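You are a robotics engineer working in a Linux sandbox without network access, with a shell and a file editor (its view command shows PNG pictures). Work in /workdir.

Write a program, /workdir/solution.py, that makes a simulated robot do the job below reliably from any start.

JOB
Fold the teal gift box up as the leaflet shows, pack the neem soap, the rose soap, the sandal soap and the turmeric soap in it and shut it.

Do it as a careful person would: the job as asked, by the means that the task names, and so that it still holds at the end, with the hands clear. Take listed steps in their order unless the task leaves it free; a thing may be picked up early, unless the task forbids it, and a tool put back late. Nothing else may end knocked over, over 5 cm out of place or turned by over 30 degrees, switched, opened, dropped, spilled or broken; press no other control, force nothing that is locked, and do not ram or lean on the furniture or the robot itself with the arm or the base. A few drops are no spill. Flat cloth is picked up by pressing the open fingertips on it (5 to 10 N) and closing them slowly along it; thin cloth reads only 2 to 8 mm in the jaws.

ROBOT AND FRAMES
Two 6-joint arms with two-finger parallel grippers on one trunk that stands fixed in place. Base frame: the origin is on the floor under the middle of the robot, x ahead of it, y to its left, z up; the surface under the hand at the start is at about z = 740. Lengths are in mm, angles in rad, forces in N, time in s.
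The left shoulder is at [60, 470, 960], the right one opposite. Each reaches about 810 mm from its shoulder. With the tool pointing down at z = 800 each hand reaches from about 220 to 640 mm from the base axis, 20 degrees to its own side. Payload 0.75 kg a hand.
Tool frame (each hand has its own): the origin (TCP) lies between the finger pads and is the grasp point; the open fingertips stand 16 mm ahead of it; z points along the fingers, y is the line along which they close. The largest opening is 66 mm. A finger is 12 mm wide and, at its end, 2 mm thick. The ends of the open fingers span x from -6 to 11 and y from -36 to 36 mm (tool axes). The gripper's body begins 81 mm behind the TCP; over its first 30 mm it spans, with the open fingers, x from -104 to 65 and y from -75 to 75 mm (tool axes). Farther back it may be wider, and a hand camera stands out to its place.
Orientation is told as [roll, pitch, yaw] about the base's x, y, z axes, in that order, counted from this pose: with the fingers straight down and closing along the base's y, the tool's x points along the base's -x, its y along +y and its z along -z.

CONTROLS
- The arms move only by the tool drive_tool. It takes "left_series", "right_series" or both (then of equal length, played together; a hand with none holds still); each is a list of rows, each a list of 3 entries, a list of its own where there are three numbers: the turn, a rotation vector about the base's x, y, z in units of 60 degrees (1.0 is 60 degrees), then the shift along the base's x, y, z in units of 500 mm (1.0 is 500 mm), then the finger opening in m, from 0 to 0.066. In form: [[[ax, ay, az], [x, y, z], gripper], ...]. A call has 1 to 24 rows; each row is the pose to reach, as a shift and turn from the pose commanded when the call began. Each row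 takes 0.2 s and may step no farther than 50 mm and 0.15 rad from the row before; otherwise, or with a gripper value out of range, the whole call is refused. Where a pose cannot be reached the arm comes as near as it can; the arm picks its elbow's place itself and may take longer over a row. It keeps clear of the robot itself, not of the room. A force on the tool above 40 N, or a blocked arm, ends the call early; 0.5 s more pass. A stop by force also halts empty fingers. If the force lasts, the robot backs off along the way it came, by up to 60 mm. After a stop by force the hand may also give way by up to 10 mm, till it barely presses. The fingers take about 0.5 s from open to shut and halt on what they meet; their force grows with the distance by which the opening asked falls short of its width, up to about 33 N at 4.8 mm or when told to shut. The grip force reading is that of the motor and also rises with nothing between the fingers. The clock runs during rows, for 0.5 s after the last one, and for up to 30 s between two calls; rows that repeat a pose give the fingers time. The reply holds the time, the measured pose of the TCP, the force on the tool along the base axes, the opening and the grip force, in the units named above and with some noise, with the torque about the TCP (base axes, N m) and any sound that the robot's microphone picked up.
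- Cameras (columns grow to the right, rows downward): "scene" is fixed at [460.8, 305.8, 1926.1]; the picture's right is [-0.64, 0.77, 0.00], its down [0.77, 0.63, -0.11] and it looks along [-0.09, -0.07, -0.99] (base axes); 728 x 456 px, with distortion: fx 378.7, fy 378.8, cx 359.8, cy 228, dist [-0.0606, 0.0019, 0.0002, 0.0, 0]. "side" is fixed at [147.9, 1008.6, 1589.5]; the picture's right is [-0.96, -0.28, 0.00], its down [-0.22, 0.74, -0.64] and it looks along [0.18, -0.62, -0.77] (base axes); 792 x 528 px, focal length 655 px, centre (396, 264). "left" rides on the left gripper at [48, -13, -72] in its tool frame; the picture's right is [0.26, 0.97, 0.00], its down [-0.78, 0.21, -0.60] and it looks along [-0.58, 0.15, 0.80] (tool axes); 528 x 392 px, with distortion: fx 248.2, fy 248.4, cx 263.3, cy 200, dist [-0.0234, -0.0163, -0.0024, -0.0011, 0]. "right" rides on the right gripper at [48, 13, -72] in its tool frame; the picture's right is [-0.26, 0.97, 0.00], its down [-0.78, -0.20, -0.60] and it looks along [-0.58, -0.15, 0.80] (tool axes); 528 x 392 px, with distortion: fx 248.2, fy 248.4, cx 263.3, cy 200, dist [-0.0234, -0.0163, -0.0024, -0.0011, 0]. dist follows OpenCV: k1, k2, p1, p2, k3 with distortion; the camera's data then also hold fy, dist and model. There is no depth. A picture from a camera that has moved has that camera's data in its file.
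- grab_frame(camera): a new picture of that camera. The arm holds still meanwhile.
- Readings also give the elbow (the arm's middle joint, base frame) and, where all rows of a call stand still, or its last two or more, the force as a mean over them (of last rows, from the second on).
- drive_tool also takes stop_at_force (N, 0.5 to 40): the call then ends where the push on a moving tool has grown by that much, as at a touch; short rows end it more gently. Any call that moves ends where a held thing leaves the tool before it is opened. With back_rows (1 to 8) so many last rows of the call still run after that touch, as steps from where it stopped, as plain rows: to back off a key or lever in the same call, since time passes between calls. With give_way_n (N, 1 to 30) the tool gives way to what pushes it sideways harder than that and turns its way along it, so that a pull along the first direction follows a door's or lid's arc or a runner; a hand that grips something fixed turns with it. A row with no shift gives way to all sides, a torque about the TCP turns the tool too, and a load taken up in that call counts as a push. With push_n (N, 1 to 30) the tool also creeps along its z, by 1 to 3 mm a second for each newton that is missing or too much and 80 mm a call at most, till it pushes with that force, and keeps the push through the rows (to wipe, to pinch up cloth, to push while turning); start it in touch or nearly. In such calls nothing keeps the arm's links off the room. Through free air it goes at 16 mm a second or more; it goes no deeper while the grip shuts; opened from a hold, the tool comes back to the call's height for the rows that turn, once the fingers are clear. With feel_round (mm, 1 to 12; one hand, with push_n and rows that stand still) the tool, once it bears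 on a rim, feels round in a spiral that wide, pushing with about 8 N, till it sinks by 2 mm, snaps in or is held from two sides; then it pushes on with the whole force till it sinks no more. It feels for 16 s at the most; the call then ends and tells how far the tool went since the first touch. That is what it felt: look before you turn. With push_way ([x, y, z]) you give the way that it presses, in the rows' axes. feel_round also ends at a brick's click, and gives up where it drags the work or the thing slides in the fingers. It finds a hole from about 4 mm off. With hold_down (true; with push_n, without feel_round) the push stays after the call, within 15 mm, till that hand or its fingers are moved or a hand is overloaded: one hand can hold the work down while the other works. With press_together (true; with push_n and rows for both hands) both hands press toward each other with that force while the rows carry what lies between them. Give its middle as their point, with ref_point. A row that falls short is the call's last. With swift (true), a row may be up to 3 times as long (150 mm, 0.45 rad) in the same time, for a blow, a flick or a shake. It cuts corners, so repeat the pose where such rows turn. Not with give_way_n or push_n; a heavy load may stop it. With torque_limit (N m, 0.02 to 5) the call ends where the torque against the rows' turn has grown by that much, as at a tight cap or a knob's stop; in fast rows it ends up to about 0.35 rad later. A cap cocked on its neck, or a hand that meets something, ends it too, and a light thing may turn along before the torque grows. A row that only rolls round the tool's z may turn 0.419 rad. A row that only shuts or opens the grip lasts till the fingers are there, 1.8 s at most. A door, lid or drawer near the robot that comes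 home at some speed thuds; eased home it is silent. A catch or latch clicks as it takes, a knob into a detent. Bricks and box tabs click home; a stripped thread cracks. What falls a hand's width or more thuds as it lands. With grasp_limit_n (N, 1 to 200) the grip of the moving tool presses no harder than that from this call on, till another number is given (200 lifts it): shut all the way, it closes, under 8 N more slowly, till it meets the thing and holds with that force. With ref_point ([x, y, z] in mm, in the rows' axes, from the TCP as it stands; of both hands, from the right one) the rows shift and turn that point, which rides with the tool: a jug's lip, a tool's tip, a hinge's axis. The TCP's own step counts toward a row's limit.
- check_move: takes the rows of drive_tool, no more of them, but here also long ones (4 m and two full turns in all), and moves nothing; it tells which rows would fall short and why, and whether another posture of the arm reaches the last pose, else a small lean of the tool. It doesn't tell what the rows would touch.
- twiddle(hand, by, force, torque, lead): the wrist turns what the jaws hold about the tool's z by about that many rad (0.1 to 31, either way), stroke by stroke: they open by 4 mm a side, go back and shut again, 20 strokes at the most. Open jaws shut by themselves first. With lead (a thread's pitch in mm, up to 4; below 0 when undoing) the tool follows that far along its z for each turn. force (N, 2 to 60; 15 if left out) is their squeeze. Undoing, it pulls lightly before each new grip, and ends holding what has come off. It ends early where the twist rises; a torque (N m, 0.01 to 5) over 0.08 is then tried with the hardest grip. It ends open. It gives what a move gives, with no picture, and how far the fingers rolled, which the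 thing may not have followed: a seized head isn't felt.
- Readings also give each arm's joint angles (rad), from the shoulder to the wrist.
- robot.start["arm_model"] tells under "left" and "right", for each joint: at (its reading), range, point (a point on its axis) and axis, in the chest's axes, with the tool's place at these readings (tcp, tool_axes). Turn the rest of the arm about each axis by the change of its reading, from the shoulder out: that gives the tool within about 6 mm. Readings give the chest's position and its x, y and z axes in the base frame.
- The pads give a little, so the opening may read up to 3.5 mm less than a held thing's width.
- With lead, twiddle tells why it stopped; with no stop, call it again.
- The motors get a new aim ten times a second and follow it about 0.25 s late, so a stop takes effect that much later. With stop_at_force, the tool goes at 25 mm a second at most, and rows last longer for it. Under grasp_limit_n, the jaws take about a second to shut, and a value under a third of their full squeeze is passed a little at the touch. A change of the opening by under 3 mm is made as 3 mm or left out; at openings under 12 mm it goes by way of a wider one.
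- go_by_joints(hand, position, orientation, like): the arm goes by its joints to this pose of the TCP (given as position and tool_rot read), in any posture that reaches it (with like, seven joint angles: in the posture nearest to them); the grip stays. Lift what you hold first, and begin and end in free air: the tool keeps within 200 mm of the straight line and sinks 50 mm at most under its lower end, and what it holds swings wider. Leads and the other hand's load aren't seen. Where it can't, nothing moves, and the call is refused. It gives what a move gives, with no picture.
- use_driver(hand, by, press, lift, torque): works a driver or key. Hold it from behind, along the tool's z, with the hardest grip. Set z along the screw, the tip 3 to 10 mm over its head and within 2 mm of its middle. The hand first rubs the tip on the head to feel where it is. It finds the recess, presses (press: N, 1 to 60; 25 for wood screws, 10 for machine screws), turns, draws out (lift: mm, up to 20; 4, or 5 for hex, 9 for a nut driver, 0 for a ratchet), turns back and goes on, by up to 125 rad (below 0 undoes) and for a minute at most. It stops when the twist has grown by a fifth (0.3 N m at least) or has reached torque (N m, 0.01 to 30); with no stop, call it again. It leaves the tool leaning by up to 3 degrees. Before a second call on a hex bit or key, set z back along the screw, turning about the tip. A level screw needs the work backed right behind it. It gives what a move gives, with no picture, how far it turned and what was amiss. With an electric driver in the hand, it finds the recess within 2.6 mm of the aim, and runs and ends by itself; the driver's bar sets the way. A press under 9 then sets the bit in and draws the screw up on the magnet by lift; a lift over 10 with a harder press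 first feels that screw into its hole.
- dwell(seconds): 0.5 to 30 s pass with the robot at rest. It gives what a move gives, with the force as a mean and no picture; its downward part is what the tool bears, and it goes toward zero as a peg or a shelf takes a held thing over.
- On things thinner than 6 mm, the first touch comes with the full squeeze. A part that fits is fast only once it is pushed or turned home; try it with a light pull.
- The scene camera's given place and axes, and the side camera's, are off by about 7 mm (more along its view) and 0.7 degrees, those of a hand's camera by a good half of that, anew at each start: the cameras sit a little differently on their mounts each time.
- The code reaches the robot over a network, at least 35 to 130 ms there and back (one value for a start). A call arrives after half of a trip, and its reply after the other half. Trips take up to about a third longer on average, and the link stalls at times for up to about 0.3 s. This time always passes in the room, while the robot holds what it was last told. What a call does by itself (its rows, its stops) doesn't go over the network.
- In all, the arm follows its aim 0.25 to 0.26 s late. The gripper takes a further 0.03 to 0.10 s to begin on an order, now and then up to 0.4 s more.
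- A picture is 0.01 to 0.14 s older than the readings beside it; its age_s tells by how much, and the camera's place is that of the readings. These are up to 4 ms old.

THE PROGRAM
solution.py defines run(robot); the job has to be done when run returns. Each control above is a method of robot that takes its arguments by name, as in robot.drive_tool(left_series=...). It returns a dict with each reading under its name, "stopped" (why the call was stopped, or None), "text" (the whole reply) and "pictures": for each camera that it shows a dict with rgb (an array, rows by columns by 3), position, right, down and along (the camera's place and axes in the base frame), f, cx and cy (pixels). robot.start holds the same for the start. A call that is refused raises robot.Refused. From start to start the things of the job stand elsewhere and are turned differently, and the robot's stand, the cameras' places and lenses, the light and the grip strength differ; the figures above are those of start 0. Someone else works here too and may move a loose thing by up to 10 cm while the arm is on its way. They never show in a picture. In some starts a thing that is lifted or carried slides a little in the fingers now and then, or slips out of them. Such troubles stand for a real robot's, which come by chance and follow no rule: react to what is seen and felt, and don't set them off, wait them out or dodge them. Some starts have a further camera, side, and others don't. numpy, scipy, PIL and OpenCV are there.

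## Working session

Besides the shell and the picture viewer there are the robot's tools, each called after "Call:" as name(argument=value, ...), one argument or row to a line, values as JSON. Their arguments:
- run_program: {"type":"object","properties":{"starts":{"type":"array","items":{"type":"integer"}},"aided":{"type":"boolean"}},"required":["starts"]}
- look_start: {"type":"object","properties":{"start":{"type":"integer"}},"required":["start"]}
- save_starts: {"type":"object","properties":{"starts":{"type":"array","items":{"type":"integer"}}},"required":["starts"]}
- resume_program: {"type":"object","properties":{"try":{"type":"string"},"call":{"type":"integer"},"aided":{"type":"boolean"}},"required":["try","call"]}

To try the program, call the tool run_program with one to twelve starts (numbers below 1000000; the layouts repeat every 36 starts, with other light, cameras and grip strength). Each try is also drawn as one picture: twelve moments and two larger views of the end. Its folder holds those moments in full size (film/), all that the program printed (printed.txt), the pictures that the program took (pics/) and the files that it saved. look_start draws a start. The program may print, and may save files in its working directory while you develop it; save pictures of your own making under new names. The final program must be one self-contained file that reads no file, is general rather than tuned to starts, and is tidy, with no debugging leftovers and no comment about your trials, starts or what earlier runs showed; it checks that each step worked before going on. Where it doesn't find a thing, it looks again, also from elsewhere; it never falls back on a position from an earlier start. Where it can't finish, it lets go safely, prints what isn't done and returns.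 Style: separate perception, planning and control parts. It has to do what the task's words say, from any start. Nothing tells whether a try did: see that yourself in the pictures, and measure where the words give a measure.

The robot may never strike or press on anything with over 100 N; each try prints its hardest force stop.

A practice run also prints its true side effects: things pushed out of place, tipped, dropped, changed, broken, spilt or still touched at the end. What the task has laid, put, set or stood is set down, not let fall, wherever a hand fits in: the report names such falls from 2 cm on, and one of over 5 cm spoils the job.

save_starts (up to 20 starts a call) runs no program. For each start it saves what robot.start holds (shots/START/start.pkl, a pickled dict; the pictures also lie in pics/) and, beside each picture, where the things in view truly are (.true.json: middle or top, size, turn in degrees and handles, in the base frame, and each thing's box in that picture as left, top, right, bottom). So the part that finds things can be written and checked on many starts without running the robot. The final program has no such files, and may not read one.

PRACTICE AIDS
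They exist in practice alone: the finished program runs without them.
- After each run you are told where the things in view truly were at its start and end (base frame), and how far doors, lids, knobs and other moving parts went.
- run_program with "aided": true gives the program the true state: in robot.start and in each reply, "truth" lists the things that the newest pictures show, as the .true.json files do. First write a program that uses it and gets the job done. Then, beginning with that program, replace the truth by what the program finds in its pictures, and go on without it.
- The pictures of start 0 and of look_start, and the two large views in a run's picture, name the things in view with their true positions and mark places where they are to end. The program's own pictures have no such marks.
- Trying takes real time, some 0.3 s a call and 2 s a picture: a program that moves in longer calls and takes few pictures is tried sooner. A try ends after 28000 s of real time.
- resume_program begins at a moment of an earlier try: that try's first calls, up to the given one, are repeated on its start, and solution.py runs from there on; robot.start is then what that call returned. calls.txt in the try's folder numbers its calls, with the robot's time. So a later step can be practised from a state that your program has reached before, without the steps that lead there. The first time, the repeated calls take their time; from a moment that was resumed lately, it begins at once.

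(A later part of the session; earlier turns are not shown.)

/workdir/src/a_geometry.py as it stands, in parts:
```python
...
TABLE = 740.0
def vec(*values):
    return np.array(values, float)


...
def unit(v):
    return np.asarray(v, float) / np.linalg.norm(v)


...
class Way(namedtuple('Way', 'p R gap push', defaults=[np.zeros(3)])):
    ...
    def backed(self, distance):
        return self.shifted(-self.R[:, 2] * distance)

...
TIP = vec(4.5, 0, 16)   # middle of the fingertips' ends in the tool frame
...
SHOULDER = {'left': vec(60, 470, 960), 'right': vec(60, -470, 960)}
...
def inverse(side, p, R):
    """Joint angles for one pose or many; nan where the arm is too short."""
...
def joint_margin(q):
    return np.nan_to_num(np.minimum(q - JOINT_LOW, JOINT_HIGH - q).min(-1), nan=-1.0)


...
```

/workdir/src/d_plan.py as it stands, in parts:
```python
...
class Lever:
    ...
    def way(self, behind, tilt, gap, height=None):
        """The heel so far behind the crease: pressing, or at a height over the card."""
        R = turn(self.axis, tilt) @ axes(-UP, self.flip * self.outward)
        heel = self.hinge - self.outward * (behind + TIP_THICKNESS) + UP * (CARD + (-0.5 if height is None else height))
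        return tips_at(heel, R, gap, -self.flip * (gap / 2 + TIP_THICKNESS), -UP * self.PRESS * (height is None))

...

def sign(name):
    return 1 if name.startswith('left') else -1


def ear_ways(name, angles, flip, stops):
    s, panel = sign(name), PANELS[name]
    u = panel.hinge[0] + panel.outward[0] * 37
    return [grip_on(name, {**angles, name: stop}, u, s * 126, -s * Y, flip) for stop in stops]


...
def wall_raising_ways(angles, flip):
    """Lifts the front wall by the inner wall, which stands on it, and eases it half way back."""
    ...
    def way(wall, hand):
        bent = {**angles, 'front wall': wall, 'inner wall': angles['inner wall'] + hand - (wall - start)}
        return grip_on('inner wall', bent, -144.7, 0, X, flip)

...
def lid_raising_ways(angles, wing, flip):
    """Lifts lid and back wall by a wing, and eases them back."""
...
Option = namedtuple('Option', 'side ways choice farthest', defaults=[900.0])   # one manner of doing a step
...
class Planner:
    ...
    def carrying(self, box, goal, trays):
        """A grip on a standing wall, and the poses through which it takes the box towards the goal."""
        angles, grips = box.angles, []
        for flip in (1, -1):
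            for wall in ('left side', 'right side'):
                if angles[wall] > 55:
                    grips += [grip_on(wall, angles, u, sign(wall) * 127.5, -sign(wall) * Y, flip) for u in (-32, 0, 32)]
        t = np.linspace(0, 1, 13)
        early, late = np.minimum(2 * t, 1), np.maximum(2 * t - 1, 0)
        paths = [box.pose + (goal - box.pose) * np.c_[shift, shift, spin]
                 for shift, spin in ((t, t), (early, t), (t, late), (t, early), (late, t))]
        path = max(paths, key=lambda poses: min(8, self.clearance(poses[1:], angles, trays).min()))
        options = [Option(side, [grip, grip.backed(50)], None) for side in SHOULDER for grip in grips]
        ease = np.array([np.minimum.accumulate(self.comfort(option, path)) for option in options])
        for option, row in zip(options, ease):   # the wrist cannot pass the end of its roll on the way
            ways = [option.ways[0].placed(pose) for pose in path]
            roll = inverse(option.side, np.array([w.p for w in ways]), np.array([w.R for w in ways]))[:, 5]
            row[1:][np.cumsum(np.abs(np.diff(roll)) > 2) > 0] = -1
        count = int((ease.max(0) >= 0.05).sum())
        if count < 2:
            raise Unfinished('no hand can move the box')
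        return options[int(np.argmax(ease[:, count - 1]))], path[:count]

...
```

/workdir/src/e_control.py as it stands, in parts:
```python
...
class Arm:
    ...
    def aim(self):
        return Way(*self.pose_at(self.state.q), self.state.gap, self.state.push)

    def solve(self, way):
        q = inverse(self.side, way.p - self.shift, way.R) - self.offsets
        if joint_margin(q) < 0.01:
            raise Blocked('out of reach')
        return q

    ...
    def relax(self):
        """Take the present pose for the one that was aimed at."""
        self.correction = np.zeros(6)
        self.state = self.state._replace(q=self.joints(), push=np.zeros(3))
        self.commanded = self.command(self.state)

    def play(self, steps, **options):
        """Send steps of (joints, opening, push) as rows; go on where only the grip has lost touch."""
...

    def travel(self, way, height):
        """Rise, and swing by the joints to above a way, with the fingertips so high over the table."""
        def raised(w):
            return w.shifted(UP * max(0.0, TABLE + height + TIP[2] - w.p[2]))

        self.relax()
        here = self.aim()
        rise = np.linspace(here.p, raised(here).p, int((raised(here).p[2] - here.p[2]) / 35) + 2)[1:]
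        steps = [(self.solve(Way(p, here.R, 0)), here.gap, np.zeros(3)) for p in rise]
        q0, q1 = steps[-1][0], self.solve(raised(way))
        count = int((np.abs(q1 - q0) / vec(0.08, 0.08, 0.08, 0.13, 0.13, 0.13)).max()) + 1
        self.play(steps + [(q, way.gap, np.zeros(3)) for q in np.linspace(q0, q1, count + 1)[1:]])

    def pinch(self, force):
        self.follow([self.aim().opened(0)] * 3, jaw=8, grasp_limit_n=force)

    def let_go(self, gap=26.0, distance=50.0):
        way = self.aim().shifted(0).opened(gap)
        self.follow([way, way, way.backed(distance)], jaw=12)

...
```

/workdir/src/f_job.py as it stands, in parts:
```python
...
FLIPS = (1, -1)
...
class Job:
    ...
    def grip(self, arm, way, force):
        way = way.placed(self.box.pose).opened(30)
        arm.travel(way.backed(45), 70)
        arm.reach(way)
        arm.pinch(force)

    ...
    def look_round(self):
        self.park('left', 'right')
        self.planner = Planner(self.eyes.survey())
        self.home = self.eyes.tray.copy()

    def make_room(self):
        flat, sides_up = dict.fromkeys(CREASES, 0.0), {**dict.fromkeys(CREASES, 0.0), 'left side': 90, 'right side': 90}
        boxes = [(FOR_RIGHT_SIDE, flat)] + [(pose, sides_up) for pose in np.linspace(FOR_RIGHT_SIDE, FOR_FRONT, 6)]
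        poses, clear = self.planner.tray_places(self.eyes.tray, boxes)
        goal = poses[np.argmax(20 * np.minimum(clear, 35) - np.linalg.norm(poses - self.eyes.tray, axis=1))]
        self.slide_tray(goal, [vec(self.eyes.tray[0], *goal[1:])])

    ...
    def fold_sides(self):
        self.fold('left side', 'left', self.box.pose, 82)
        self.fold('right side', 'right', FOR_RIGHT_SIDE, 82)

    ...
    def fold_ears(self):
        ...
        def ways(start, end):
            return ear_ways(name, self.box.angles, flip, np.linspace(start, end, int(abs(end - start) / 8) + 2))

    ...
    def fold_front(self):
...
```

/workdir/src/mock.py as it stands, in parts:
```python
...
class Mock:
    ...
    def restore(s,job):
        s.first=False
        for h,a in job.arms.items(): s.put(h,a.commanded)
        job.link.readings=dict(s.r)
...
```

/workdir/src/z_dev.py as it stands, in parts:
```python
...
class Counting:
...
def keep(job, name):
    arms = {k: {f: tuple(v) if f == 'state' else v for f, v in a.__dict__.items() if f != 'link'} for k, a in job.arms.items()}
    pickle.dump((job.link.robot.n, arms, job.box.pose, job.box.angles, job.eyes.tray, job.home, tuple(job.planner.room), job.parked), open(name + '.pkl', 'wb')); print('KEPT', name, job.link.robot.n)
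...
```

```bash
cd /workdir/src && cat f_job.py
```

```text
# ======================================================================================
# The job
# ======================================================================================

FLIPS = (1, -1)
EARS = {'right': ('right front ear', 'left front ear'), 'left': ('right back ear', 'left back ear')}
OTHER = {'left': 'right', 'right': 'left'}
# Poses of the box that suit the stages of the work.
FOR_RIGHT_SIDE, FOR_FRONT, FOR_SOAPS = vec(355, -25, 25), vec(345, -30, 95), vec(335, -10, 85)
FOR_RIGHT_WING, FOR_LEFT_WING, FOR_LID = vec(340, -10, 112), vec(345, -5, 72), vec(330, 60, 75)


class Job:
    def __init__(self, robot):
        self.link = Link(robot)
        self.arms = {side: Arm(self.link, side) for side in SHOULDER}
        self.eyes = Eyes(self.link, self.arms)
        self.box = self.eyes.box
        self.parked = set()

    # ---- Getting ready for a step

    def take(self, side, alone=True):
        """The arm for a step; the other one gets out of its way."""
        if alone:
            self.park(OTHER[side])
        self.parked.discard(side)
        return self.arms[side]

    def park(self, *sides):
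        for side in sides:
            if side not in self.parked:
                self.arms[side].park()
                self.parked.add(side)

    def placed(self, ways):
        return [way.placed(self.box.pose) for way in ways]

    def trays(self):
        return [self.eyes.tray]

    def ready(self, steps, usual, angles=None, also_clear_of=()):
        """An option for each of the steps; the box is moved first where that is needed."""
        angles = {**self.box.angles, **(angles or {})}
        trays = self.trays() + list(also_clear_of)
        for attempt in range(4):
            chosen = [self.planner.choose(options, self.box.pose) for options in steps]
            if None not in chosen and self.planner.clearance(self.box.pose, angles, trays)[0] > (4, 0, 0, -5)[attempt]:
                return chosen
            if max(self.box.angles['left side'], self.box.angles['right side']) > 55:
                self.carry(self.planner.box_place(steps, angles, trays, usual))
            else:
                self.slide(self.planner.box_place(steps, angles, trays, self.box.pose, turnable=False))
        raise Unfinished('the box cannot be brought within reach')

    def slide(self, goal):
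        """Drags the flat blank under a pressing finger."""
        options = [Option(side, [holding_way(u, v, 0, flip)], None)
                   for side in SHOULDER for flip in FLIPS for u, v in ((40, 50), (40, -50), (150, 50), (150, -50))]
        option = max(options, key=lambda o: self.planner.comfort(o, [self.box.pose, goal]).min())
        arm, way = self.take(option.side), option.ways[0]._replace(push=-6 * UP)
        arm.press(way.placed(self.box.pose), 60)
        arm.follow([way.placed(goal)], step=12)
        arm.lift()
        self.box.pose = goal
        self.eyes.look(option.side)

    def carry(self, goal):
        """Moves the box over the table by one of its sides."""
        option, path = self.planner.carrying(self.box, goal, self.trays())
        arm = self.take(option.side)
        self.grip(arm, option.ways[0], 25)
        arm.follow([option.ways[0].placed(pose) for pose in path], step=15, spin=0.07)
        arm.let_go()
        self.box.pose = path[-1]
        self.eyes.look(option.side)
        trace('carried', option.side, goal, self.box.pose)

    def grip(self, arm, way, force):
        way = way.placed(self.box.pose).opened(30)
        arm.travel(way.backed(45), 70)
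        arm.reach(way)
        arm.pinch(force)

    def slide_tray(self, goal, via=()):
        arm, here = self.take('right'), self.eyes.tray
        yaw = np.degrees(np.arctan2(*(here[:2] - SHOULDER['right'][:2])[::-1]))
        arm.press(tray_way(here, yaw), 80)
        stops = [here, *via, goal]
        arm.follow([tray_way(pose, yaw) for a, b in zip(stops, stops[1:]) for pose in np.linspace(a, b, 6)[1:]], step=12)
        arm.lift()
        self.eyes.tray = goal
        self.eyes.look_at_tray()
        trace('tray', goal, self.eyes.tray)

    # ---- The steps

    def look_round(self):
        self.park('left', 'right')
        self.planner = Planner(self.eyes.survey())
        self.home = self.eyes.tray.copy()

    def make_room(self):
        flat, sides_up = dict.fromkeys(CREASES, 0.0), {**dict.fromkeys(CREASES, 0.0), 'left side': 90, 'right side': 90}
        boxes = [(FOR_RIGHT_SIDE, flat)] + [(pose, sides_up) for pose in np.linspace(FOR_RIGHT_SIDE, FOR_FRONT, 6)]
        poses, clear = self.planner.tray_places(self.eyes.tray, boxes)
        goal = poses[np.argmax(20 * np.minimum(clear, 35) - np.linalg.norm(poses - self.eyes.tray, axis=1))]
        self.slide_tray(goal, [vec(self.eyes.tray[0], *goal[1:])])

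    def angle(self, name):
        return self.box.angles[name] + (self.box.angles['wall top'] if name == 'inner wall' else 0)

    def fold(self, name, side, usual, least):
        """Creases a panel beyond upright, till it stands at the least angle by itself."""
        reach = {'side': 35, 'wall': 15, 'wing': 12, 'flap': 40}[name[-4:]]
        levers = [Lever(name, along, flip) for along in (-reach, 0, reach) for flip in FLIPS]
        options = [Option(side, lever.keys(), lever, 500) for lever in levers]
        for _ in range(10):
            trace(name, self.angle(name), self.box.pose)
            if self.angle(name) >= least:
                return
            lever = self.ready([options], usual, {name: 90})[0].choice
            arm = self.take(side)
            try:
                if self.angle(name) < 11:
                    self.prise(arm, lever, self.angle(name))
                else:
                    self.bend(arm, lever, self.angle(name))
            except Blocked as why:
                trace('blocked', why)
                arm.let_go(WIDEST)
            self.eyes.look(side, name)
        raise Unfinished(f'the {name} does not stay up')

    def land(self, arm, lever, behind, tilt, gap):
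        arm.press(lever.way(behind, tilt, gap).placed(self.box.pose), 65)

    def leave(self, arm, lever, behind, tilt):
        """Frees the panel while the heel still holds the card, and draws back."""
        arm.state = arm.state._replace(gap=arm.width())
        arm.follow(self.placed([lever.way(behind, tilt, WIDEST)]), jaw=8)
        way = lever.way(behind, tilt, WIDEST, 3)
        arm.follow(self.placed([way, way.backed(25), lever.way(behind, 15, WIDEST, 60)]), step=20)

    def prise(self, arm, lever, angle):
        behind, tilt = 12, -3 if angle < 2.5 else 0
        gap = lever.depth + behind + 4
        self.land(arm, lever, behind, tilt, gap)
        arm.follow(self.placed([lever.way(behind, tilt, gap - 4.5).opened(20)]), grasp_limit_n=11)
        self.link.wait(0.5)
        trace('  closed', arm.width() - lever.depth)
        if arm.width() < lever.depth + 1:   # the toe has slipped over the edge
            return self.leave(arm, lever, behind, 0)
        arm.follow(self.placed(lever.prising(behind, tilt, arm.width())))
        self.link.wait(4)
        trace('  tilted', arm.width())
        self.leave(arm, lever, behind, 47)

    def bend(self, arm, lever, angle):
        behind = min(0.78 * lever.depth, WIDEST - 5 - lever.depth * cos(angle))
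        self.land(arm, lever, behind, 0, WIDEST - 1)
        arm.follow(self.placed(lever.bending(behind, angle, 165)), jaw=4, grasp_limit_n=16)
        self.link.wait(4)
        peek(self, '  bent')
        self.leave(arm, lever, behind, lever.TILT)

    def fold_sides(self):
        self.fold('left side', 'left', self.box.pose, 82)
        self.fold('right side', 'right', FOR_RIGHT_SIDE, 82)

    def ear_options(self, name, side):
        return [Option(side, ear_ways(name, self.box.angles, flip, np.linspace(0, 155, 5)), flip) for flip in FLIPS]

    def holding_options(self, side, u, lean):
        return [Option(side, [holding_way(u, v, lean, flip)], None) for flip in FLIPS for v in ((0,) if 0 < u < 60 else (-30, 0, 30))]

    def hold(self, option):
        arm = self.take(option.side, alone=False)
        arm.press(option.ways[0].placed(self.box.pose), 80)
        return arm

    def fold_ears(self):
        steps = {side: [self.ear_options(name, side) for name in names] for side, names in EARS.items()}
        holds = {'right': self.holding_options('left', 185, 20), 'left': self.holding_options('right', -145, -25)}
        self.ready([*steps['right'], *steps['left'], *holds.values()], FOR_FRONT)
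        for side, names in EARS.items():
            for _ in range(3):
                todo = [name for name in names if self.box.angles[name] < 76]
                if not todo:
                    break
                hold, *options = self.ready([holds[side]] + [self.ear_options(name, side) for name in todo], FOR_FRONT)
                self.park(side)
                holder = self.hold(hold)
                for name, option in zip(todo, options):
                    self.fold_ear(self.take(side, alone=False), name, option.choice)
                holder.lift()
            else:
                raise Unfinished('the ears do not stay in')

    def fold_ear(self, arm, name, flip):
        def ways(start, end):
            return ear_ways(name, self.box.angles, flip, np.linspace(start, end, int(abs(end - start) / 8) + 2))

        start = self.box.angles[name]
        self.grip(arm, ways(start, 155)[0], 25)
        arm.follow(self.placed(ways(start, 155)[1:]), spin=0.145)
        self.link.wait(3)
        arm.follow(self.placed(ways(155, 92)[1:]), spin=0.145)
        arm.let_go()
        self.eyes.look(arm.side, name)
        trace(name, self.box.angles[name], self.box.angles[PANELS[name].parent], self.box.pose)

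    def front_is_locked(self):
        return self.box.angles['front wall'] > 80 and self.angle('inner wall') > 165

    def fold_front(self):
        self.fold('inner wall', 'right', FOR_FRONT, 88)
        keep(self, 'creased')
        for _ in range(4):
            hold, raising, rolling = self.ready([
                self.holding_options('left', 35, 40),
                [Option('right', wall_raising_ways(self.box.angles, flip)[0][::4], flip) for flip in FLIPS],
                [Option('right', Roller(flip).keys(), Roller(flip)) for flip in FLIPS]], FOR_FRONT)
            self.park('right')
            holder, arm = self.hold(hold), self.take('right', alone=False)
            try:
                if self.box.angles['front wall'] < 14:
                    self.raise_wall(arm, raising.choice)
                self.roll_in(arm, rolling.choice)
            except Blocked as why:
                trace('blocked', why)
                arm.let_go(WIDEST)
            self.park('right')
            holder.lift()
            self.eyes.look('left', 'inner wall')
            peek(self, 'front')
            if self.front_is_locked():
                return
            stop()
        raise Unfinished('the inner wall does not lock')

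    def raise_wall(self, arm, flip):
        up, back = wall_raising_ways(self.box.angles, flip)
        self.grip(arm, up[0], 20)
        arm.follow(self.placed(up[1:]))
        self.link.wait(2)
        arm.follow(self.placed(back))
        arm.let_go()
        self.eyes.look(arm.side, 'front wall')
        peek(self, 'raised')

    def roll_in(self, arm, roller):
        wall = self.box.angles['front wall']
        start = roller.behind_wall(wall).placed(self.box.pose)
        arm.travel(start, 100)
        arm.reach(start)
        arm.follow(self.placed(roller.standing(wall)), step=10)
        arm.insist()
        peek(self, 'standing', arm)
        for way in roller.tucking():
            arm.follow(self.placed([way]), jaw=3, step=4, spin=0.06, grasp_limit_n=12)
            peek(self, 'tuck', arm)
        arm.follow(self.placed([roller.way(1, 14, 0, 8).opened(0)] * 3), grasp_limit_n=200)
        peek(self, 'click', arm)
        arm.relax()
        arm.let_go(24, 60)

    def pack_soaps(self):
        places = [[Option('right', [soap_way(vec(u, v + off, CARD), 90, flip, 44)], flip) for flip in FLIPS]
                  for u, v, off in SOAP_PLACES]
        poses, clear = self.planner.tray_places(self.eyes.tray, [(FOR_SOAPS, self.box.angles)])
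        near = np.linalg.norm(poses[:, :2] - SHOULDER['right'][:2], axis=1) < 490
        goal = poses[near][np.argmax((20 * np.minimum(clear, 25) - np.linalg.norm(poses - self.eyes.tray, axis=1))[near])]
        chosen = self.ready(places, FOR_SOAPS, also_clear_of=[goal])
        if np.linalg.norm(goal - self.eyes.tray) > 25:
            self.slide_tray(goal)
        for (u, v, off), option in zip(SOAP_PLACES, chosen):
            self.pack_soap(self.eyes.loose_soaps()[0], option.ways[0], off)

    def pack_soap(self, soap, down, off):
        arm, down = self.take('right'), down.placed(self.box.pose)
        length_in_hand = np.sign((turn(UP, self.box.pose[2]) @ Y) @ down.R[:, 0])
        picks = [soap_way(soap[:3] * (1, 1, 0) + UP * (TABLE + TRAY_FLOOR), soap[2], flip, 56) for flip in FLIPS]
        pick = min(picks, key=lambda way: abs(inverse('right', way.p, way.R)[5]))
        pick = Way(pick.p + pick.R[:, 0] * off * length_in_hand, pick.R, pick.gap)
        arm.travel(pick, 60)
        arm.reach(pick)
        arm.pinch(14)
        trace('soap', arm.width())
        arm.travel(down.opened(0), 72)
        arm.reach(down.shifted(UP * 25).opened(0))
        arm.follow([down.opened(0)], step=10)
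        arm.follow([down.opened(45)] * 2 + [down.opened(45).backed(60)])

    def fold_lid_edges(self):
        self.fold('right wing', 'left', FOR_RIGHT_WING, 80)
        self.fold('left wing', 'left', FOR_LEFT_WING, 80)
        self.fold('flap', 'left', FOR_LEFT_WING, 84)

    def shut_lid(self):
        raising, closing = self.ready([
            [Option('left', lid_raising_ways(self.box.angles, wing, flip)[0][::3] , (wing, flip))
             for wing in ('left wing', 'right wing') for flip in FLIPS],
            [Option('left', lid_closing_ways({'back wall': 38, 'lid': 7}, flip)[::4], flip) for flip in FLIPS]],
            FOR_LID, also_clear_of=[self.home])
        arm = self.take('left')
        up, back = lid_raising_ways(self.box.angles, *raising.choice)
        self.grip(arm, up[0], 20)
        arm.follow(self.placed(up[1:]), step=15)
        self.link.wait(3)
        peek(self, 'lid up', arm)
        arm.follow(self.placed(back), step=15)
        arm.let_go()
        self.eyes.look('left', 'lid')
        peek(self, 'lid rests')
        keep(self, 'lidup')
        ways = self.placed(lid_closing_ways(self.box.angles, closing.choice))
        arm.travel(ways[0].shifted(UP * 60), 190)
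        arm.reach(ways[0])
        for part in (ways[1:6], ways[6:11], ways[11:15], ways[15:18], ways[18:]):
            arm.follow(part, step=8)
            peek(self, 'closing', arm)
        arm.follow([ways[-1].shifted(-UP * 4)], step=2)
        peek(self, 'pressed', arm)
        arm.lift()
        peek(self, 'shut')
```

```bash
cd /workdir/src && cat mk.sh mock.py x_run.py y_true.py z_dev.py; ls ../runs | tail -5
```

```text
#!/bin/sh
cd /workdir/src; cat a_geometry.py b_box.py d_plan.py e_control.py f_job.py z_dev.py y_true.py ${1:-x_run.py} > ../solution.py
import os,sys,pickle,json,glob,runpy,numpy as np
sys.path.insert(0,'/workdir/dev')
import kin as K
from scipy.spatial.transform import Rotation as Rot
class Mock:
    class Refused(Exception): pass
    def __init__(s,n):
        s.start=pickle.load(open(f'/workdir/shots/{n}/start.pkl','rb')); s.th={}
        for f in glob.glob(f'/workdir/shots/{n}/pics/*.true.json'):
            for t in json.load(open(f))['things']: s.th[t['name']]=t
        s.r=dict(s.start); s.r['text']=''; s.t=0; s.calls=0; s.q={h:K.joints(s.r,h) for h in K.SH}; s.first=True; s.gap=99
    def restore(s,job):
        s.first=False
        for h,a in job.arms.items(): s.put(h,a.commanded)
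        job.link.readings=dict(s.r)
    def look(s,eyes,name):
        b=eyes.box; a=b.angles
        if s.first:
            t=s.th['teal gift box']; b.pose=np.array([*t['centre'][:2],t['yaw']+90.]); s.first=False
            c=np.mean([v['centre'] for n,v in s.th.items() if n.endswith(' soap')] or [[430,b.pose[1]-340,0]],0); t=s.th.get('guest soap tray',{'centre':c,'yaw':45}); eyes.tray=np.array([*t['centre'][:2],t['yaw']],float)
        if name is None: return
        if 'ear' in name: a[name]=87
        elif name=='front wall': a[name]=22
        elif name=='lid': a.update({'back wall':38,'lid':7}) if a['lid']<5 else a.update({'back wall':90,'lid':90})
        elif name=='inner wall' and a['front wall']>10: a.update({'front wall':90,'wall top':90,name:90})
        else: a[name]=24 if a[name]<11 else 44 if a[name]<30 else 75 if a[name]<60 else 92
    def put(s,h,q):
        s.q[h]=q; p,R=K.fk(h,q); s.r[h+'_position']=p; s.r[h+'_tool_rot']=Rot.from_matrix(R@K.R0).as_euler('xyz'); s.r[h+'_joint angles']=np.insert(q*K.SG[h],2,0)
    def hull(s,h):
        grid=lambda xs,ys,zs:np.array([[x,y,z] for x in np.linspace(*xs) for y in np.linspace(*ys) for z in np.linspace(*zs)])
        if not hasattr(s,'H'): s.H=np.r_[grid((-37,25,4),(-75,75,9),(-72,-103,3)),grid((40,62,2),(-28,28,4),(-73,-93,2)),grid((-114,-40,5),(-22,22,3),(-96,-145,4)),grid((-35,35,4),(-40,40,4),(-103,-230,7)),grid((-15,15,2),(-40,40,3),(16,-60,4))]
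        p,R=K.fk(h,s.q[h]); return p+s.H@R.T
    def drive_tool(s,**kw):
        from scipy.spatial import cKDTree
        for h in K.SH:
            ser=kw.get(h+'_series')
            if not ser: continue
            assert len(ser)<=24
            p0,R0=K.fk(h,s.q[h]); lp,lR=p0,R0; o='left' if h=='right' else 'right'; T=cKDTree(s.hull(o)); worst=[99,99]
            for a,d,g in ser:
                p=p0+np.array(d)*500; R=Rot.from_rotvec(np.array(a)*np.pi/3).as_matrix()@R0
                assert np.linalg.norm(p-lp)<50 and Rot.from_matrix(R@lR.T).magnitude()<0.15 and 0<=g<=0.066,(p-lp,Rot.from_matrix(R@lR.T).magnitude(),g)
                q=K.ik(h,p,R,s.q[h])
                if K.margin(q)<0: print('MOCK out of reach',h,p,q); continue
                s.put(h,q); lp,lR=p,R; s.r[h+'_width']=max(g*1000,55) if kw.get('grasp_limit_n')==11 else g*1000; P=s.hull(h)
                worst=np.minimum(worst,[T.query(P,distance_upper_bound=60)[0].min(),np.maximum(P[:,0]-183,P[:,2]-830).min()])
            if worst[0]<18 or worst[1]<4: print('MOCK close',h,p,worst)
            n=len(ser)
        s.t+=0.5+0.2*n; s.calls+=1; s.r['time']=s.t; return dict(s.r)
    def dwell(s,seconds): assert 0.5<=seconds<=30; s.t+=seconds; return dict(s.r)
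    def grab_frame(s,camera): return {'pictures':s.r['pictures'],'truth':[],'text':''}
if __name__=='__main__':
    os.chdir('/tmp')
    for n in sys.argv[1:]:
        m=Mock(int(n)); runpy.run_path('/workdir/solution.py')['run'](m); print('mock ok',n,m.calls,'calls',round(m.t),'s')
def run(robot):
    job = Job(Counting(robot))
    try:
        job.look_round(); job.make_room(); job.fold_sides(); keep(job, 'sides')
        job.fold_ears(); keep(job, 'ears')
        job.fold_front(); keep(job, 'front')
        job.pack_soaps(); keep(job, 'packed')
        job.fold_lid_edges(); keep(job, 'edges')
        job.shut_lid()
    except Stop: print('stopped')
class Eyes:
    """True state instead of perception."""
    def __init__(s, link, arms):
        s.link, s.arms = link, arms; s.box = types.SimpleNamespace(pose=vec(0, 0, 0), angles=dict.fromkeys(CREASES, 0.0))
        arms['left'].offsets, arms['right'].offsets = vec(-0.2, 4.6, -10.7, -13.8, -2.5, -27) / 1000, vec(7.3, 4.8, -4.3, -32.9, 12.7, 14) / 1000
        arms['left'].shift, arms['right'].shift = vec(0, 0, 0.5), vec(0, 0, 0.3)
    def look(s, side=None, name=None):
        if MOCK(s.link.robot.robot): return s.link.robot.robot.look(s, name)
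        s.th = th = truth(s.link)
        if side and ('teal gift box' not in th or (name and NAMES[name] not in th)): th.update(truth(s.link, side))
        s.box.angles.update({n: th[f]['now'] for n, f in NAMES.items() if f in th})
        if 'teal gift box' in th: b = th['teal gift box']; s.box.pose = vec(*b['centre'][:2], (b['yaw'] + 180) % 360 - 90)
        if 'guest soap tray' in th: t = th['guest soap tray']; s.tray = vec(*t['centre'][:2], t['yaw'])
    def look_at_tray(s): s.look()
    def survey(s):
        s.look(); x, y, _ = s.box.pose; return Room(x - 165, y - 560, (x + 130, y + 230))
    def loose_soaps(s):
        s.look()
        if MOCK(s.link.robot.robot): return [s.tray + (45, 50, 0)]
        return [vec(*t['centre'][:2], t['yaw']) for n, t in s.th.items() if n.endswith(' soap') and outside(vec(*t['centre'])[None], s.box.pose, vec(133, 203))[0] > 0]


# ---- development only
import os, pickle, types
np.set_printoptions(linewidth=220, suppress=True, precision=0)
Room = namedtuple('Room', 'near right stand')
MOCK = lambda r: type(r).__name__ == 'Mock'
NAMES = {n: 'teal gift box ' + n.replace('wing', 'lid wing').replace('flap', 'lid flap') for n in CREASES}
def trace(*a): print(*[round(float(x), 1) if isinstance(x, (float, np.floating)) else x for x in a])
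class Counting:
    def __init__(s, robot): s.robot, s.n, s.start, s.last = robot, 0, robot.start, ''
    def __getattr__(s, name):
        def call(**kw):
            r = getattr(s.robot, name)(**kw); s.n += 1
            if name == 'drive_tool':
                t = [l for l in r['text'].split('\n') if any(w in l.lower() for w in ('click', 'thud', 'sound', 'crack', 'reach'))]
                if t or (r['stopped'] and 'left the tool' not in r['stopped']): print('  !!', s.n, (r['stopped'] or '')[:90], t)
            return r
        return call
def truth(link, cam='scene'):
    return {t['name']: t for t in link.robot.grab_frame(camera=cam)['truth']}
def peek(job, tag, arm=None):
    th = truth(job.link); b = th.get('teal gift box', {}); o = ''
    if arm: o = f"err {turn(UP, -job.box.pose[2]) @ (arm.measured().p - arm.aim().p)} w {arm.width()}/{arm.state.gap:.0f} grip {arm.grip_force()}"
    now = {n: th[f]['now'] for n, f in NAMES.items() if f in th}; seen = job.__dict__.setdefault('shown', {})
    print(job.link.robot.n, tag, o, '|', *[int(v) for v in b.get('centre', [])], b.get('yaw', -90) + 90, ' '.join(''.join(w[0] for w in n.split()) + f'={v:.0f}' for n, v in now.items() if abs(v - seen.get(n, 0)) > 1.5))
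    seen.update({n: v for n, v in now.items() if abs(v - seen.get(n, 0)) > 1.5})
class Stop(Exception): pass
def stop(): raise Stop
def keep(job, name):
    arms = {k: {f: tuple(v) if f == 'state' else v for f, v in a.__dict__.items() if f != 'link'} for k, a in job.arms.items()}
    pickle.dump((job.link.robot.n, arms, job.box.pose, job.box.angles, job.eyes.tray, job.home, tuple(job.planner.room), job.parked), open(name + '.pkl', 'wb')); print('KEPT', name, job.link.robot.n)
def restore(job, path):
    job.link.robot.n, arms, job.box.pose, job.box.angles, job.eyes.tray, job.home, room, job.parked = pickle.load(open(f'/workdir/runs/{path}.pkl', 'rb'))
    job.planner = Planner(Room(*room))
    for k, d in arms.items(): job.arms[k].__dict__.update(d); job.arms[k].state = Arm.State(*d['state'])
    if MOCK(job.link.robot.robot): job.link.robot.robot.restore(job)
036_start9
037_start9
038_start9
039_start9
040_start9
```

```bash
cd /workdir/src && sh mk.sh && time python3 mock.py 9 2>&1 | tail -60
```

```text
222 tuck err [ -2.   3. -13.] w 16.0/16 grip 0.0 | 0 
224 click err [ -1.   2. -10.] w 0.0/0 grip 0.0 | 0 
228 front  | 0 
KEPT front 228
soap 0.0
soap 0.0
soap 0.0
soap 0.0
KEPT packed 268
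right wing 0.0 [340. -30.  90.]
carried left [350. -10. 107.] [350. -10. 107.]
  closed 14.7
  tilted 20.0
right wing 24 [350. -10. 107.]
293   bent  | 0 
right wing 44 [350. -10. 107.]
302   bent  | 0 
right wing 75 [350. -10. 107.]
311   bent  | 0 
right wing 92 [350. -10. 107.]
left wing 0.0 [350. -10. 107.]
carried left [330.   0.  67.] [330.   0.  67.]
  closed 14.7
  tilted 20.0
left wing 24 [330.   0.  67.]
336   bent  | 0 
left wing 44 [330.   0.  67.]
345   bent  | 0 
left wing 75 [330.   0.  67.]
354   bent  | 0 
left wing 92 [330.   0.  67.]
flap 0.0 [330.   0.  67.]
carried right [330. -10.  72.] [330. -10.  72.]
  closed 16.0
  tilted 20.0
flap 24 [330. -10.  72.]
381   bent  | 0 
flap 44 [330. -10.  72.]
390   bent  | 0 
flap 75 [330. -10.  72.]
399   bent  | 0 
flap 92 [330. -10.  72.]
KEPT edges 401
carried right [360. -40.  85.] [360. -40.  85.]
Traceback (most recent call last):
  File "/workdir/src/mock.py", line 55, in <module>
    m=Mock(int(n)); runpy.run_path('/workdir/solution.py')['run'](m); print('mock ok',n,m.calls,'calls',round(m.t),'s')
                    ~~~~~~~~~~~~~~~~~~~~~~~~~~~~~~~~~~~~~~~~~~~~~^^^
  File "/workdir/solution.py", line 1065, in run
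    job.shut_lid()
    ~~~~~~~~~~~~^^
  File "/workdir/solution.py", line 982, in shut_lid
    arm.follow(self.placed(up[1:]), step=15)
    ~~~~~~~~~~^^^^^^^^^^^^^^^^^^^^^^^^^^^^^^
  File "/workdir/solution.py", line 622, in follow
    steps.append((self.solve(way), a.gap + (b.gap - a.gap) * t, a.push + (b.push - a.push) * t))
                  ~~~~~~~~~~^^^^^
  File "/workdir/solution.py", line 558, in solve
    raise Blocked('out of reach')
<run_path>.Blocked: out of reach
real	0m14.558s
user	0m12.580s
sys	0m1.726s
```

```bash
cd /workdir/src && cat > x_run.py <<'E'
def run(robot):
    job = Job(Counting(robot))
    try:
        job.look_round(); job.make_room(); job.fold_sides(); keep(job, 'sides')
        job.fold_ears(); keep(job, 'ears')
        job.fold_front(); keep(job, 'front')
    except Stop: print('stopped')
E
sh mk.sh && python3 mock.py 9 2>&1 | tail -3
```

```text
228 front  | 0 
KEPT front 228
mock ok 9 190 calls 443 s
```

Call:
run_program(
  starts=[9],
  aided=true,
)

```text
start 9: the program crashed; ended at 251 s after 130 calls; force stops 1, the hardest at 40 N; side effects: soap dish was pushed out of place; picture: runs/041_start9/film.png
truly, at the start (base frame, mm): teal gift box middle [342.0, 49.0, 741.0], turned -95.0 degrees; neem soap middle [480.0, -239.0, 754.0], turned -100.0 degrees; teal gift box inside top [344.0, 49.0, 743.0], turned -95.0 degrees; rose soap middle [399.0, -220.0, 754.0], turned -105.0 degrees; sandal soap middle [457.0, -340.0, 754.0], turned -107.0 degrees; turmeric soap middle [375.0, -321.0, 754.0], turned -101.0 degrees; teal gift box back wall middle [433.0, 41.0, 741.0], turned to 0.0 degrees (shut 90.0, open 0.0); guest soap tray middle [428.0, -280.0, 747.0], turned 167.0 degrees; teal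 gift box right side middle [331.0, -76.0, 741.0], turned to 0.0 degrees (shut 90.0, open 0.0); teal gift box front wall middle [252.0, 56.0, 741.0], turned to -0.0 degrees (shut 90.0, open 0.0); teal gift box right back ear middle [421.0, -84.0, 741.0], turned to 0.0 degrees (shut 90.0, open 0.0); teal gift box wall top middle [224.0, 59.0, 741.0], turned to -0.0 degrees (shut 90.0, open 0.0); teal gift box right front ear middle [239.0, -68.0, 741.0], turned to -0.0 degrees (shut 90.0, open 0.0); teal gift box left side middle [353.0, 174.0, 741.0], turned to -0.0 degrees (shut 90.0, open 0.0); teal gift box inner wall middle [198.0, 61.0, 741.0], turned to 0.0 degrees (shut 90.0, open 0.0); teal gift box lid middle [518.0, 34.0, 741.0], turned to 0.0 degrees (shut 90.0, open 0.0)
truly, at the end (base frame, mm): teal gift box middle [343.0, -19.0, 742.0], turned 5.0 degrees; neem soap middle [519.0, -335.0, 754.0], turned -101.0 degrees; teal gift box inside top [343.0, -17.0, 743.0], turned 5.0 degrees; rose soap middle [437.0, -316.0, 754.0], turned -106.0 degrees; sandal soap middle [495.0, -437.0, 754.0], turned -108.0 degrees; turmeric soap middle [413.0, -417.0, 754.0], turned -102.0 degrees; teal gift box right side middle [446.0, -10.0, 766.0], turned to 86.9 degrees (shut 90.0, open 0.0); teal gift box right front ear middle [460.0, -101.0, 765.0], turned to -14.1 degrees (shut 90.0, open 0.0); teal gift box right back ear middle [445.0, 79.0, 765.0], turned to -14.4 degrees (shut 90.0, open 0.0); teal gift box front wall middle [351.0, -109.0, 742.0], turned to 0.1 degrees (shut 90.0, open 0.0); teal gift box wall top middle [353.0, -136.0, 742.0], turned to 0.4 degrees (shut 90.0, open 0.0); teal gift box inner wall middle [355.0, -163.0, 742.0], turned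 to 0.3 degrees (shut 90.0, open 0.0); teal gift box back wall middle [336.0, 72.0, 742.0], turned to 0.0 degrees (shut 90.0, open 0.0); teal gift box left side middle [241.0, -27.0, 766.0], turned to 88.1 degrees (shut 90.0, open 0.0); teal gift box right lid wing middle [443.0, 169.0, 742.0], turned to 0.4 degrees (shut 90.0, open 0.0); teal gift box left front ear middle [233.0, -116.0, 765.0], turned to -31.8 degrees (shut 90.0, open 0.0)
truly, parts that move: teal gift box back wall turns from 90 (shut) to 0 (open) degrees: 0 at the start, -0.1 to 0.3 on the way, 0 at the end; teal gift box right side turns from 90 (shut) to 0 (open) degrees: 0 at the start, 0 to 150.9 on the way, 86.9 at the end; teal gift box front wall turns from 90 (shut) to 0 (open) degrees: -0 at the start, -0.1 to 0.7 on the way, 0.1 at the end; teal gift box right back ear turns from 90 (shut) to 0 (open) degrees: 0 at the start, -37 to 0.8 on the way, -14.4 at the end; teal gift box wall top turns from 90 (shut) to 0 (open) degrees: -0 at the start, -0 to 0.5 on the way, 0.4 at the end; teal gift box right front ear turns from 90 (shut) to 0 (open) degrees: -0 at the start, -36.6 to 0.5 on the way, -14.1 at the end; teal gift box left side turns from 90 (shut) to 0 (open) degrees: -0 at the start, -0 to 157.6 on the way, 88.1 at the end; teal gift box inner wall turns from 90 (shut) to 0 (open) degrees: 0 at the start, 0 to 0.4 on the way, 0.3 at the end
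tray [ 470. -380.  167.] [ 466. -376.  166.]
left side 0.0 [342.  49.  -5.]
  closed 8.4
  tilted 20.5
left side 18.4 [343.  30.  -4.]
36   bent  | 332 67 741 -3.0 ls=70
left side 37.8 [332.  65.  -3.]
46   bent  | 333 48 742 -2.0 ls=121
left side 68.0 [334.  41.  -1.]
carried left [330.  70. -10.] [334.  66.  -9.]
  !! 61 stopped in row 23 (left hand): the force on the tool passed its limit at 40 N (the reading []
blocked stopped in row 23 (left hand): the force on the tool passed its limit at 40 N (the readings are from after the stop); the commanded pose is now the measured one
left side 79.1 [337.  45.  -9.]
70   bent  | 338 42 741 -9.0 ls=158 lfe=-68 lbe=-68
left side 90.3 [338.  37.  -8.]
right side 0.3 [338.  37.  -8.]
carried left [370. -60.  30.] [374. -59.  31.]
  closed 9.9
  tilted 39.5
right side 20.3 [360. -42.  32.]
99   bent  | 355 -30 742 30.0 ls=88 lfe=-32 rs=31
right side 31.1 [354. -29.  30.]
109   bent  | 353 -29 741 30.0 rs=135 rfe=-2 rbe=-2
right side 77.8 [352. -23.  30.]
119   bent  | 353 -22 741 29.0 lbe=-32 rs=151 rfe=-37 rbe=-37
right side 88.0 [350. -19.  29.]
KEPT sides 122
carried right [340. -20.  95.] [343. -19.  95.]
Traceback (most recent call last):
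  File "solution.py", line 1061, in run
    job.fold_ears(); keep(job, 'ears')
    ~~~~~~~~~~~~~^^
  File "solution.py", line 865, in fold_ears
    self.park(side)
    ~~~~~~~~~^^^^^^
  File "solution.py", line 706, in park
    self.arms[side].park()
    ~~~~~~~~~~~~~~~~~~~~^^
  File "solution.py", line 671, in park
    self.travel(Way(vec(250, s * 480, 1010), FINGERS_DOWN, self.state.gap), 200)
    ~~~~~~~~~~~^^^^^^^^^^^^^^^^^^^^^^^^^^^^^^^^^^^^^^^^^^^^^^^^^^^^^^^^^^^^^^^^^
  File "solution.py", line 647, in travel
    steps = [(self.solve(Way(p, here.R, 0)), here.gap, np.zeros(3)) for p in rise]
              ~~~~~~~~~~^^^^^^^^^^^^^^^^^^^
  File "solution.py", line 558, in solve
    raise Blocked('out of reach')
<run_path>.Blocked: out of reach
```

```bash
cd /workdir/runs/041_start9 && ls pics | head -40 | tr '\n' ' '; sed -n 14,72p calls.txt | cut -c1-150
```

```text
000_left.json 000_left.png 000_right.json 000_right.png 000_scene.json 000_scene.png 000_side.json 000_side.png 004_scene.json 004_scene.png 013_scene.json 013_scene.png 028_scene.json 028_scene.png 037_scene.json 037_scene.png 046_scene.json 046_scene.png 049_scene.json 049_scene.png 057_scene.json 057_scene.png 060_scene.json 060_scene.png 068_scene.json 068_scene.png 076_scene.json 076_scene.png 084_scene.json 084_scene.png 087_scene.json 087_scene.png 095_scene.json 095_scene.png 109_scene.json 109_scene.png 117_scene.json 117_scene.png 120_scene.json 120_scene.png 14 28.5 s drive_tool
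15 30.1 s drive_tool
16 30.9 s drive_tool
17 31.9 s dwell
18 36.1 s drive_tool
19 40.7 s dwell
20 42.5 s drive_tool
21 45.2 s drive_tool
22 45.3 s grab_frame
23 50.6 s drive_tool
24 51.6 s drive_tool
25 52.4 s drive_tool
26 53.6 s drive_tool
27 55.2 s drive_tool
28 56.6 s drive_tool
29 56.6 s grab_frame
30 59.8 s drive_tool
31 60.8 s drive_tool
32 61.6 s drive_tool
33 63.2 s drive_tool
34 66.0 s drive_tool
35 70.5 s dwell
36 70.6 s grab_frame
37 71.6 s drive_tool
38 74.1 s drive_tool
39 74.2 s grab_frame
40 75.6 s drive_tool
41 76.6 s drive_tool
42 77.3 s drive_tool
43 78.9 s drive_tool
44 83.8 s drive_tool
45 88.4 s dwell
46 88.4 s grab_frame
47 90.6 s drive_tool
48 93.4 s drive_tool
49 93.5 s grab_frame
50 96.7 s drive_tool
51 97.7 s drive_tool
52 98.4 s drive_tool
53 101.0 s drive_tool
54 104.2 s drive_tool
55 106.2 s drive_tool
56 106.2 s grab_frame
57 108.2 s drive_tool
58 109.4 s drive_tool
59 110.2 s drive_tool
60 111.8 s drive_tool
61 116.9 s drive_tool
62 120.9 s drive_tool
63 121.0 s grab_frame
64 124.0 s drive_tool
65 125.0 s drive_tool
66 125.7 s drive_tool
67 127.3 s drive_tool
68 132.7 s drive_tool
69 137.2 s dwell
70 137.3 s grab_frame
71 139.3 s drive_tool
72 141.9 s drive_tool
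```

```bash
cd /workdir/src && python3 - <<'E'
import re
s=open('e_control.py').read()
old=s[s.index("    def travel(self, way, height):"):s.index("    def pinch(self, force):")]
new='''    def travel(self, way, height):
        """Rise, and swing by the joints to above a way, with the fingertips so high over the table."""
        def above(w):
            """Joints on the way up from w, drawing in where the arm is too short."""
            top = max(w.p[2], TABLE + height + TIP[2])
            inward = unit((SHOULDER[self.side] - w.p) * (1, 1, 0))
            for z in np.linspace(w.p[2], top, int((top - w.p[2]) / 35) + 2)[1:]:
                spots = vec(*w.p[:2], z) - self.shift + np.arange(0, 200, 5)[:, None] * inward
                joints = inverse(self.side, spots, w.R) - self.offsets
                if joint_margin(joints).max() > 0.02:
                    yield joints[np.argmax(joint_margin(joints) > 0.02)]

        self.relax()
        rise, fall = [self.state.q, *above(self.aim())], [self.solve(way), *above(way)]
        count = int((np.abs(fall[-1] - rise[-1]) / vec(0.08, 0.08, 0.08, 0.13, 0.13, 0.13)).max()) + 1
        self.play([(q, self.state.gap, np.zeros(3)) for q in rise[1:]]
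                  + [(q, way.gap, np.zeros(3)) for q in np.linspace(rise[-1], fall[-1], count + 1)[1:]])

'''
s=s.replace(old,new); open('e_control.py','w').write(s)
E
cat > x_run.py <<'E'
def run(robot):
    job = Job(Counting(robot))
    try:
        restore(job, '041_start9/sides')
        job.fold_ears(); keep(job, 'ears')
        job.fold_front(); keep(job, 'front')
    except Stop: print('stopped')
E
sh mk.sh && python3 mock.py 9 2>&1 | tail -32
```

```text
carried right [340. -20.  95.] [340. -20.  95.]
right front ear 87 88.0 [340. -20.  95.]
Traceback (most recent call last):
  File "/workdir/src/mock.py", line 55, in <module>
    m=Mock(int(n)); runpy.run_path('/workdir/solution.py')['run'](m); print('mock ok',n,m.calls,'calls',round(m.t),'s')
                    ~~~~~~~~~~~~~~~~~~~~~~~~~~~~~~~~~~~~~~~~~~~~~^^^
  File "/workdir/solution.py", line 1066, in run
    job.fold_ears(); keep(job, 'ears')
    ~~~~~~~~~~~~~^^
  File "/workdir/solution.py", line 873, in fold_ears
    self.fold_ear(self.take(side, alone=False), name, option.choice)
    ~~~~~~~~~~~~~^^^^^^^^^^^^^^^^^^^^^^^^^^^^^^^^^^^^^^^^^^^^^^^^^^^
  File "/workdir/solution.py", line 883, in fold_ear
    self.grip(arm, ways(start, 155)[0], 25)
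    ~~~~~~~~~^^^^^^^^^^^^^^^^^^^^^^^^^^^^^^
  File "/workdir/solution.py", line 759, in grip
    arm.travel(way.backed(45), 70)
    ~~~~~~~~~~^^^^^^^^^^^^^^^^^^^^
  File "/workdir/solution.py", line 652, in travel
    rise, fall = [self.state.q, *above(self.aim())], [self.solve(way), *above(way)]
                                                      ~~~~~~~~~~^^^^^
  File "/workdir/solution.py", line 558, in solve
    raise Blocked('out of reach')
<run_path>.Blocked: out of reach
```

```bash
cd /workdir/src && python3 - <<'E'
s=open('f_job.py').read()
s=s.replace("""        return [Option(side, ear_ways(name, self.box.angles, flip, np.linspace(0, 155, 5)), flip) for flip in FLIPS]
""","""        stops = np.linspace(min(0, self.box.angles[name]), 155, 5)
        return [Option(side, with_approach(ear_ways(name, self.box.angles, flip, stops)), flip) for flip in FLIPS]
""")
s=s.replace("[Option('right', wall_raising_ways(self.box.angles, flip)[0][::4], flip) for flip in FLIPS]","[Option('right', with_approach(wall_raising_ways(self.box.angles, flip)[0][::4]), flip) for flip in FLIPS]")
s=s.replace("lid_raising_ways(self.box.angles, wing, flip)[0][::3] ,","with_approach(lid_raising_ways(self.box.angles, wing, flip)[0]),")
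s=s.replace("arm.travel(way.backed(45), 70)","arm.travel(way.backed(APPROACH), 70)")
open('f_job.py','w').write(s)
s=open('d_plan.py').read()
s=s.replace("def sign(name):","""APPROACH = 40.0


def with_approach(ways):
    return [ways[0].backed(APPROACH), *ways]


def sign(name):""")
s=s.replace("Option(side, [grip, grip.backed(50)], None)","Option(side, [grip, grip.backed(APPROACH)], None)")
open('d_plan.py','w').write(s)
s=open('e_control.py').read()
s=s.replace("def let_go(self, gap=26.0, distance=50.0):","def let_go(self, gap=26.0, distance=APPROACH):")
open('e_control.py','w').write(s)
E
sh mk.sh && python3 mock.py 9 2>&1 | tail -32
```

```text
carried right [330. -10.  90.] [330. -10.  90.]
right front ear 87 88.0 [330. -10.  90.]
MOCK close right [ 197. -107.  812.] [ 99. -28.]
MOCK close right [ 205. -106.  773.] [ 99. -24.]
MOCK close right [ 205. -106.  791.] [ 99. -21.]
MOCK close right [ 205. -106.  791.] [ 99. -21.]
Traceback (most recent call last):
  File "/workdir/src/mock.py", line 55, in <module>
    m=Mock(int(n)); runpy.run_path('/workdir/solution.py')['run'](m); print('mock ok',n,m.calls,'calls',round(m.t),'s')
                    ~~~~~~~~~~~~~~~~~~~~~~~~~~~~~~~~~~~~~~~~~~~~~^^^
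  File "/workdir/solution.py", line 1074, in run
    job.fold_ears(); keep(job, 'ears')
    ~~~~~~~~~~~~~^^
  File "/workdir/solution.py", line 881, in fold_ears
    self.fold_ear(self.take(side, alone=False), name, option.choice)
    ~~~~~~~~~~~~~^^^^^^^^^^^^^^^^^^^^^^^^^^^^^^^^^^^^^^^^^^^^^^^^^^^
  File "/workdir/solution.py", line 892, in fold_ear
    arm.follow(self.placed(ways(start, 155)[1:]), spin=0.145)
    ~~~~~~~~~~^^^^^^^^^^^^^^^^^^^^^^^^^^^^^^^^^^^^^^^^^^^^^^^
  File "/workdir/solution.py", line 629, in follow
    steps.append((self.solve(way), a.gap + (b.gap - a.gap) * t, a.push + (b.push - a.push) * t))
                  ~~~~~~~~~~^^^^^
  File "/workdir/solution.py", line 565, in solve
    raise Blocked('out of reach')
<run_path>.Blocked: out of reach
```

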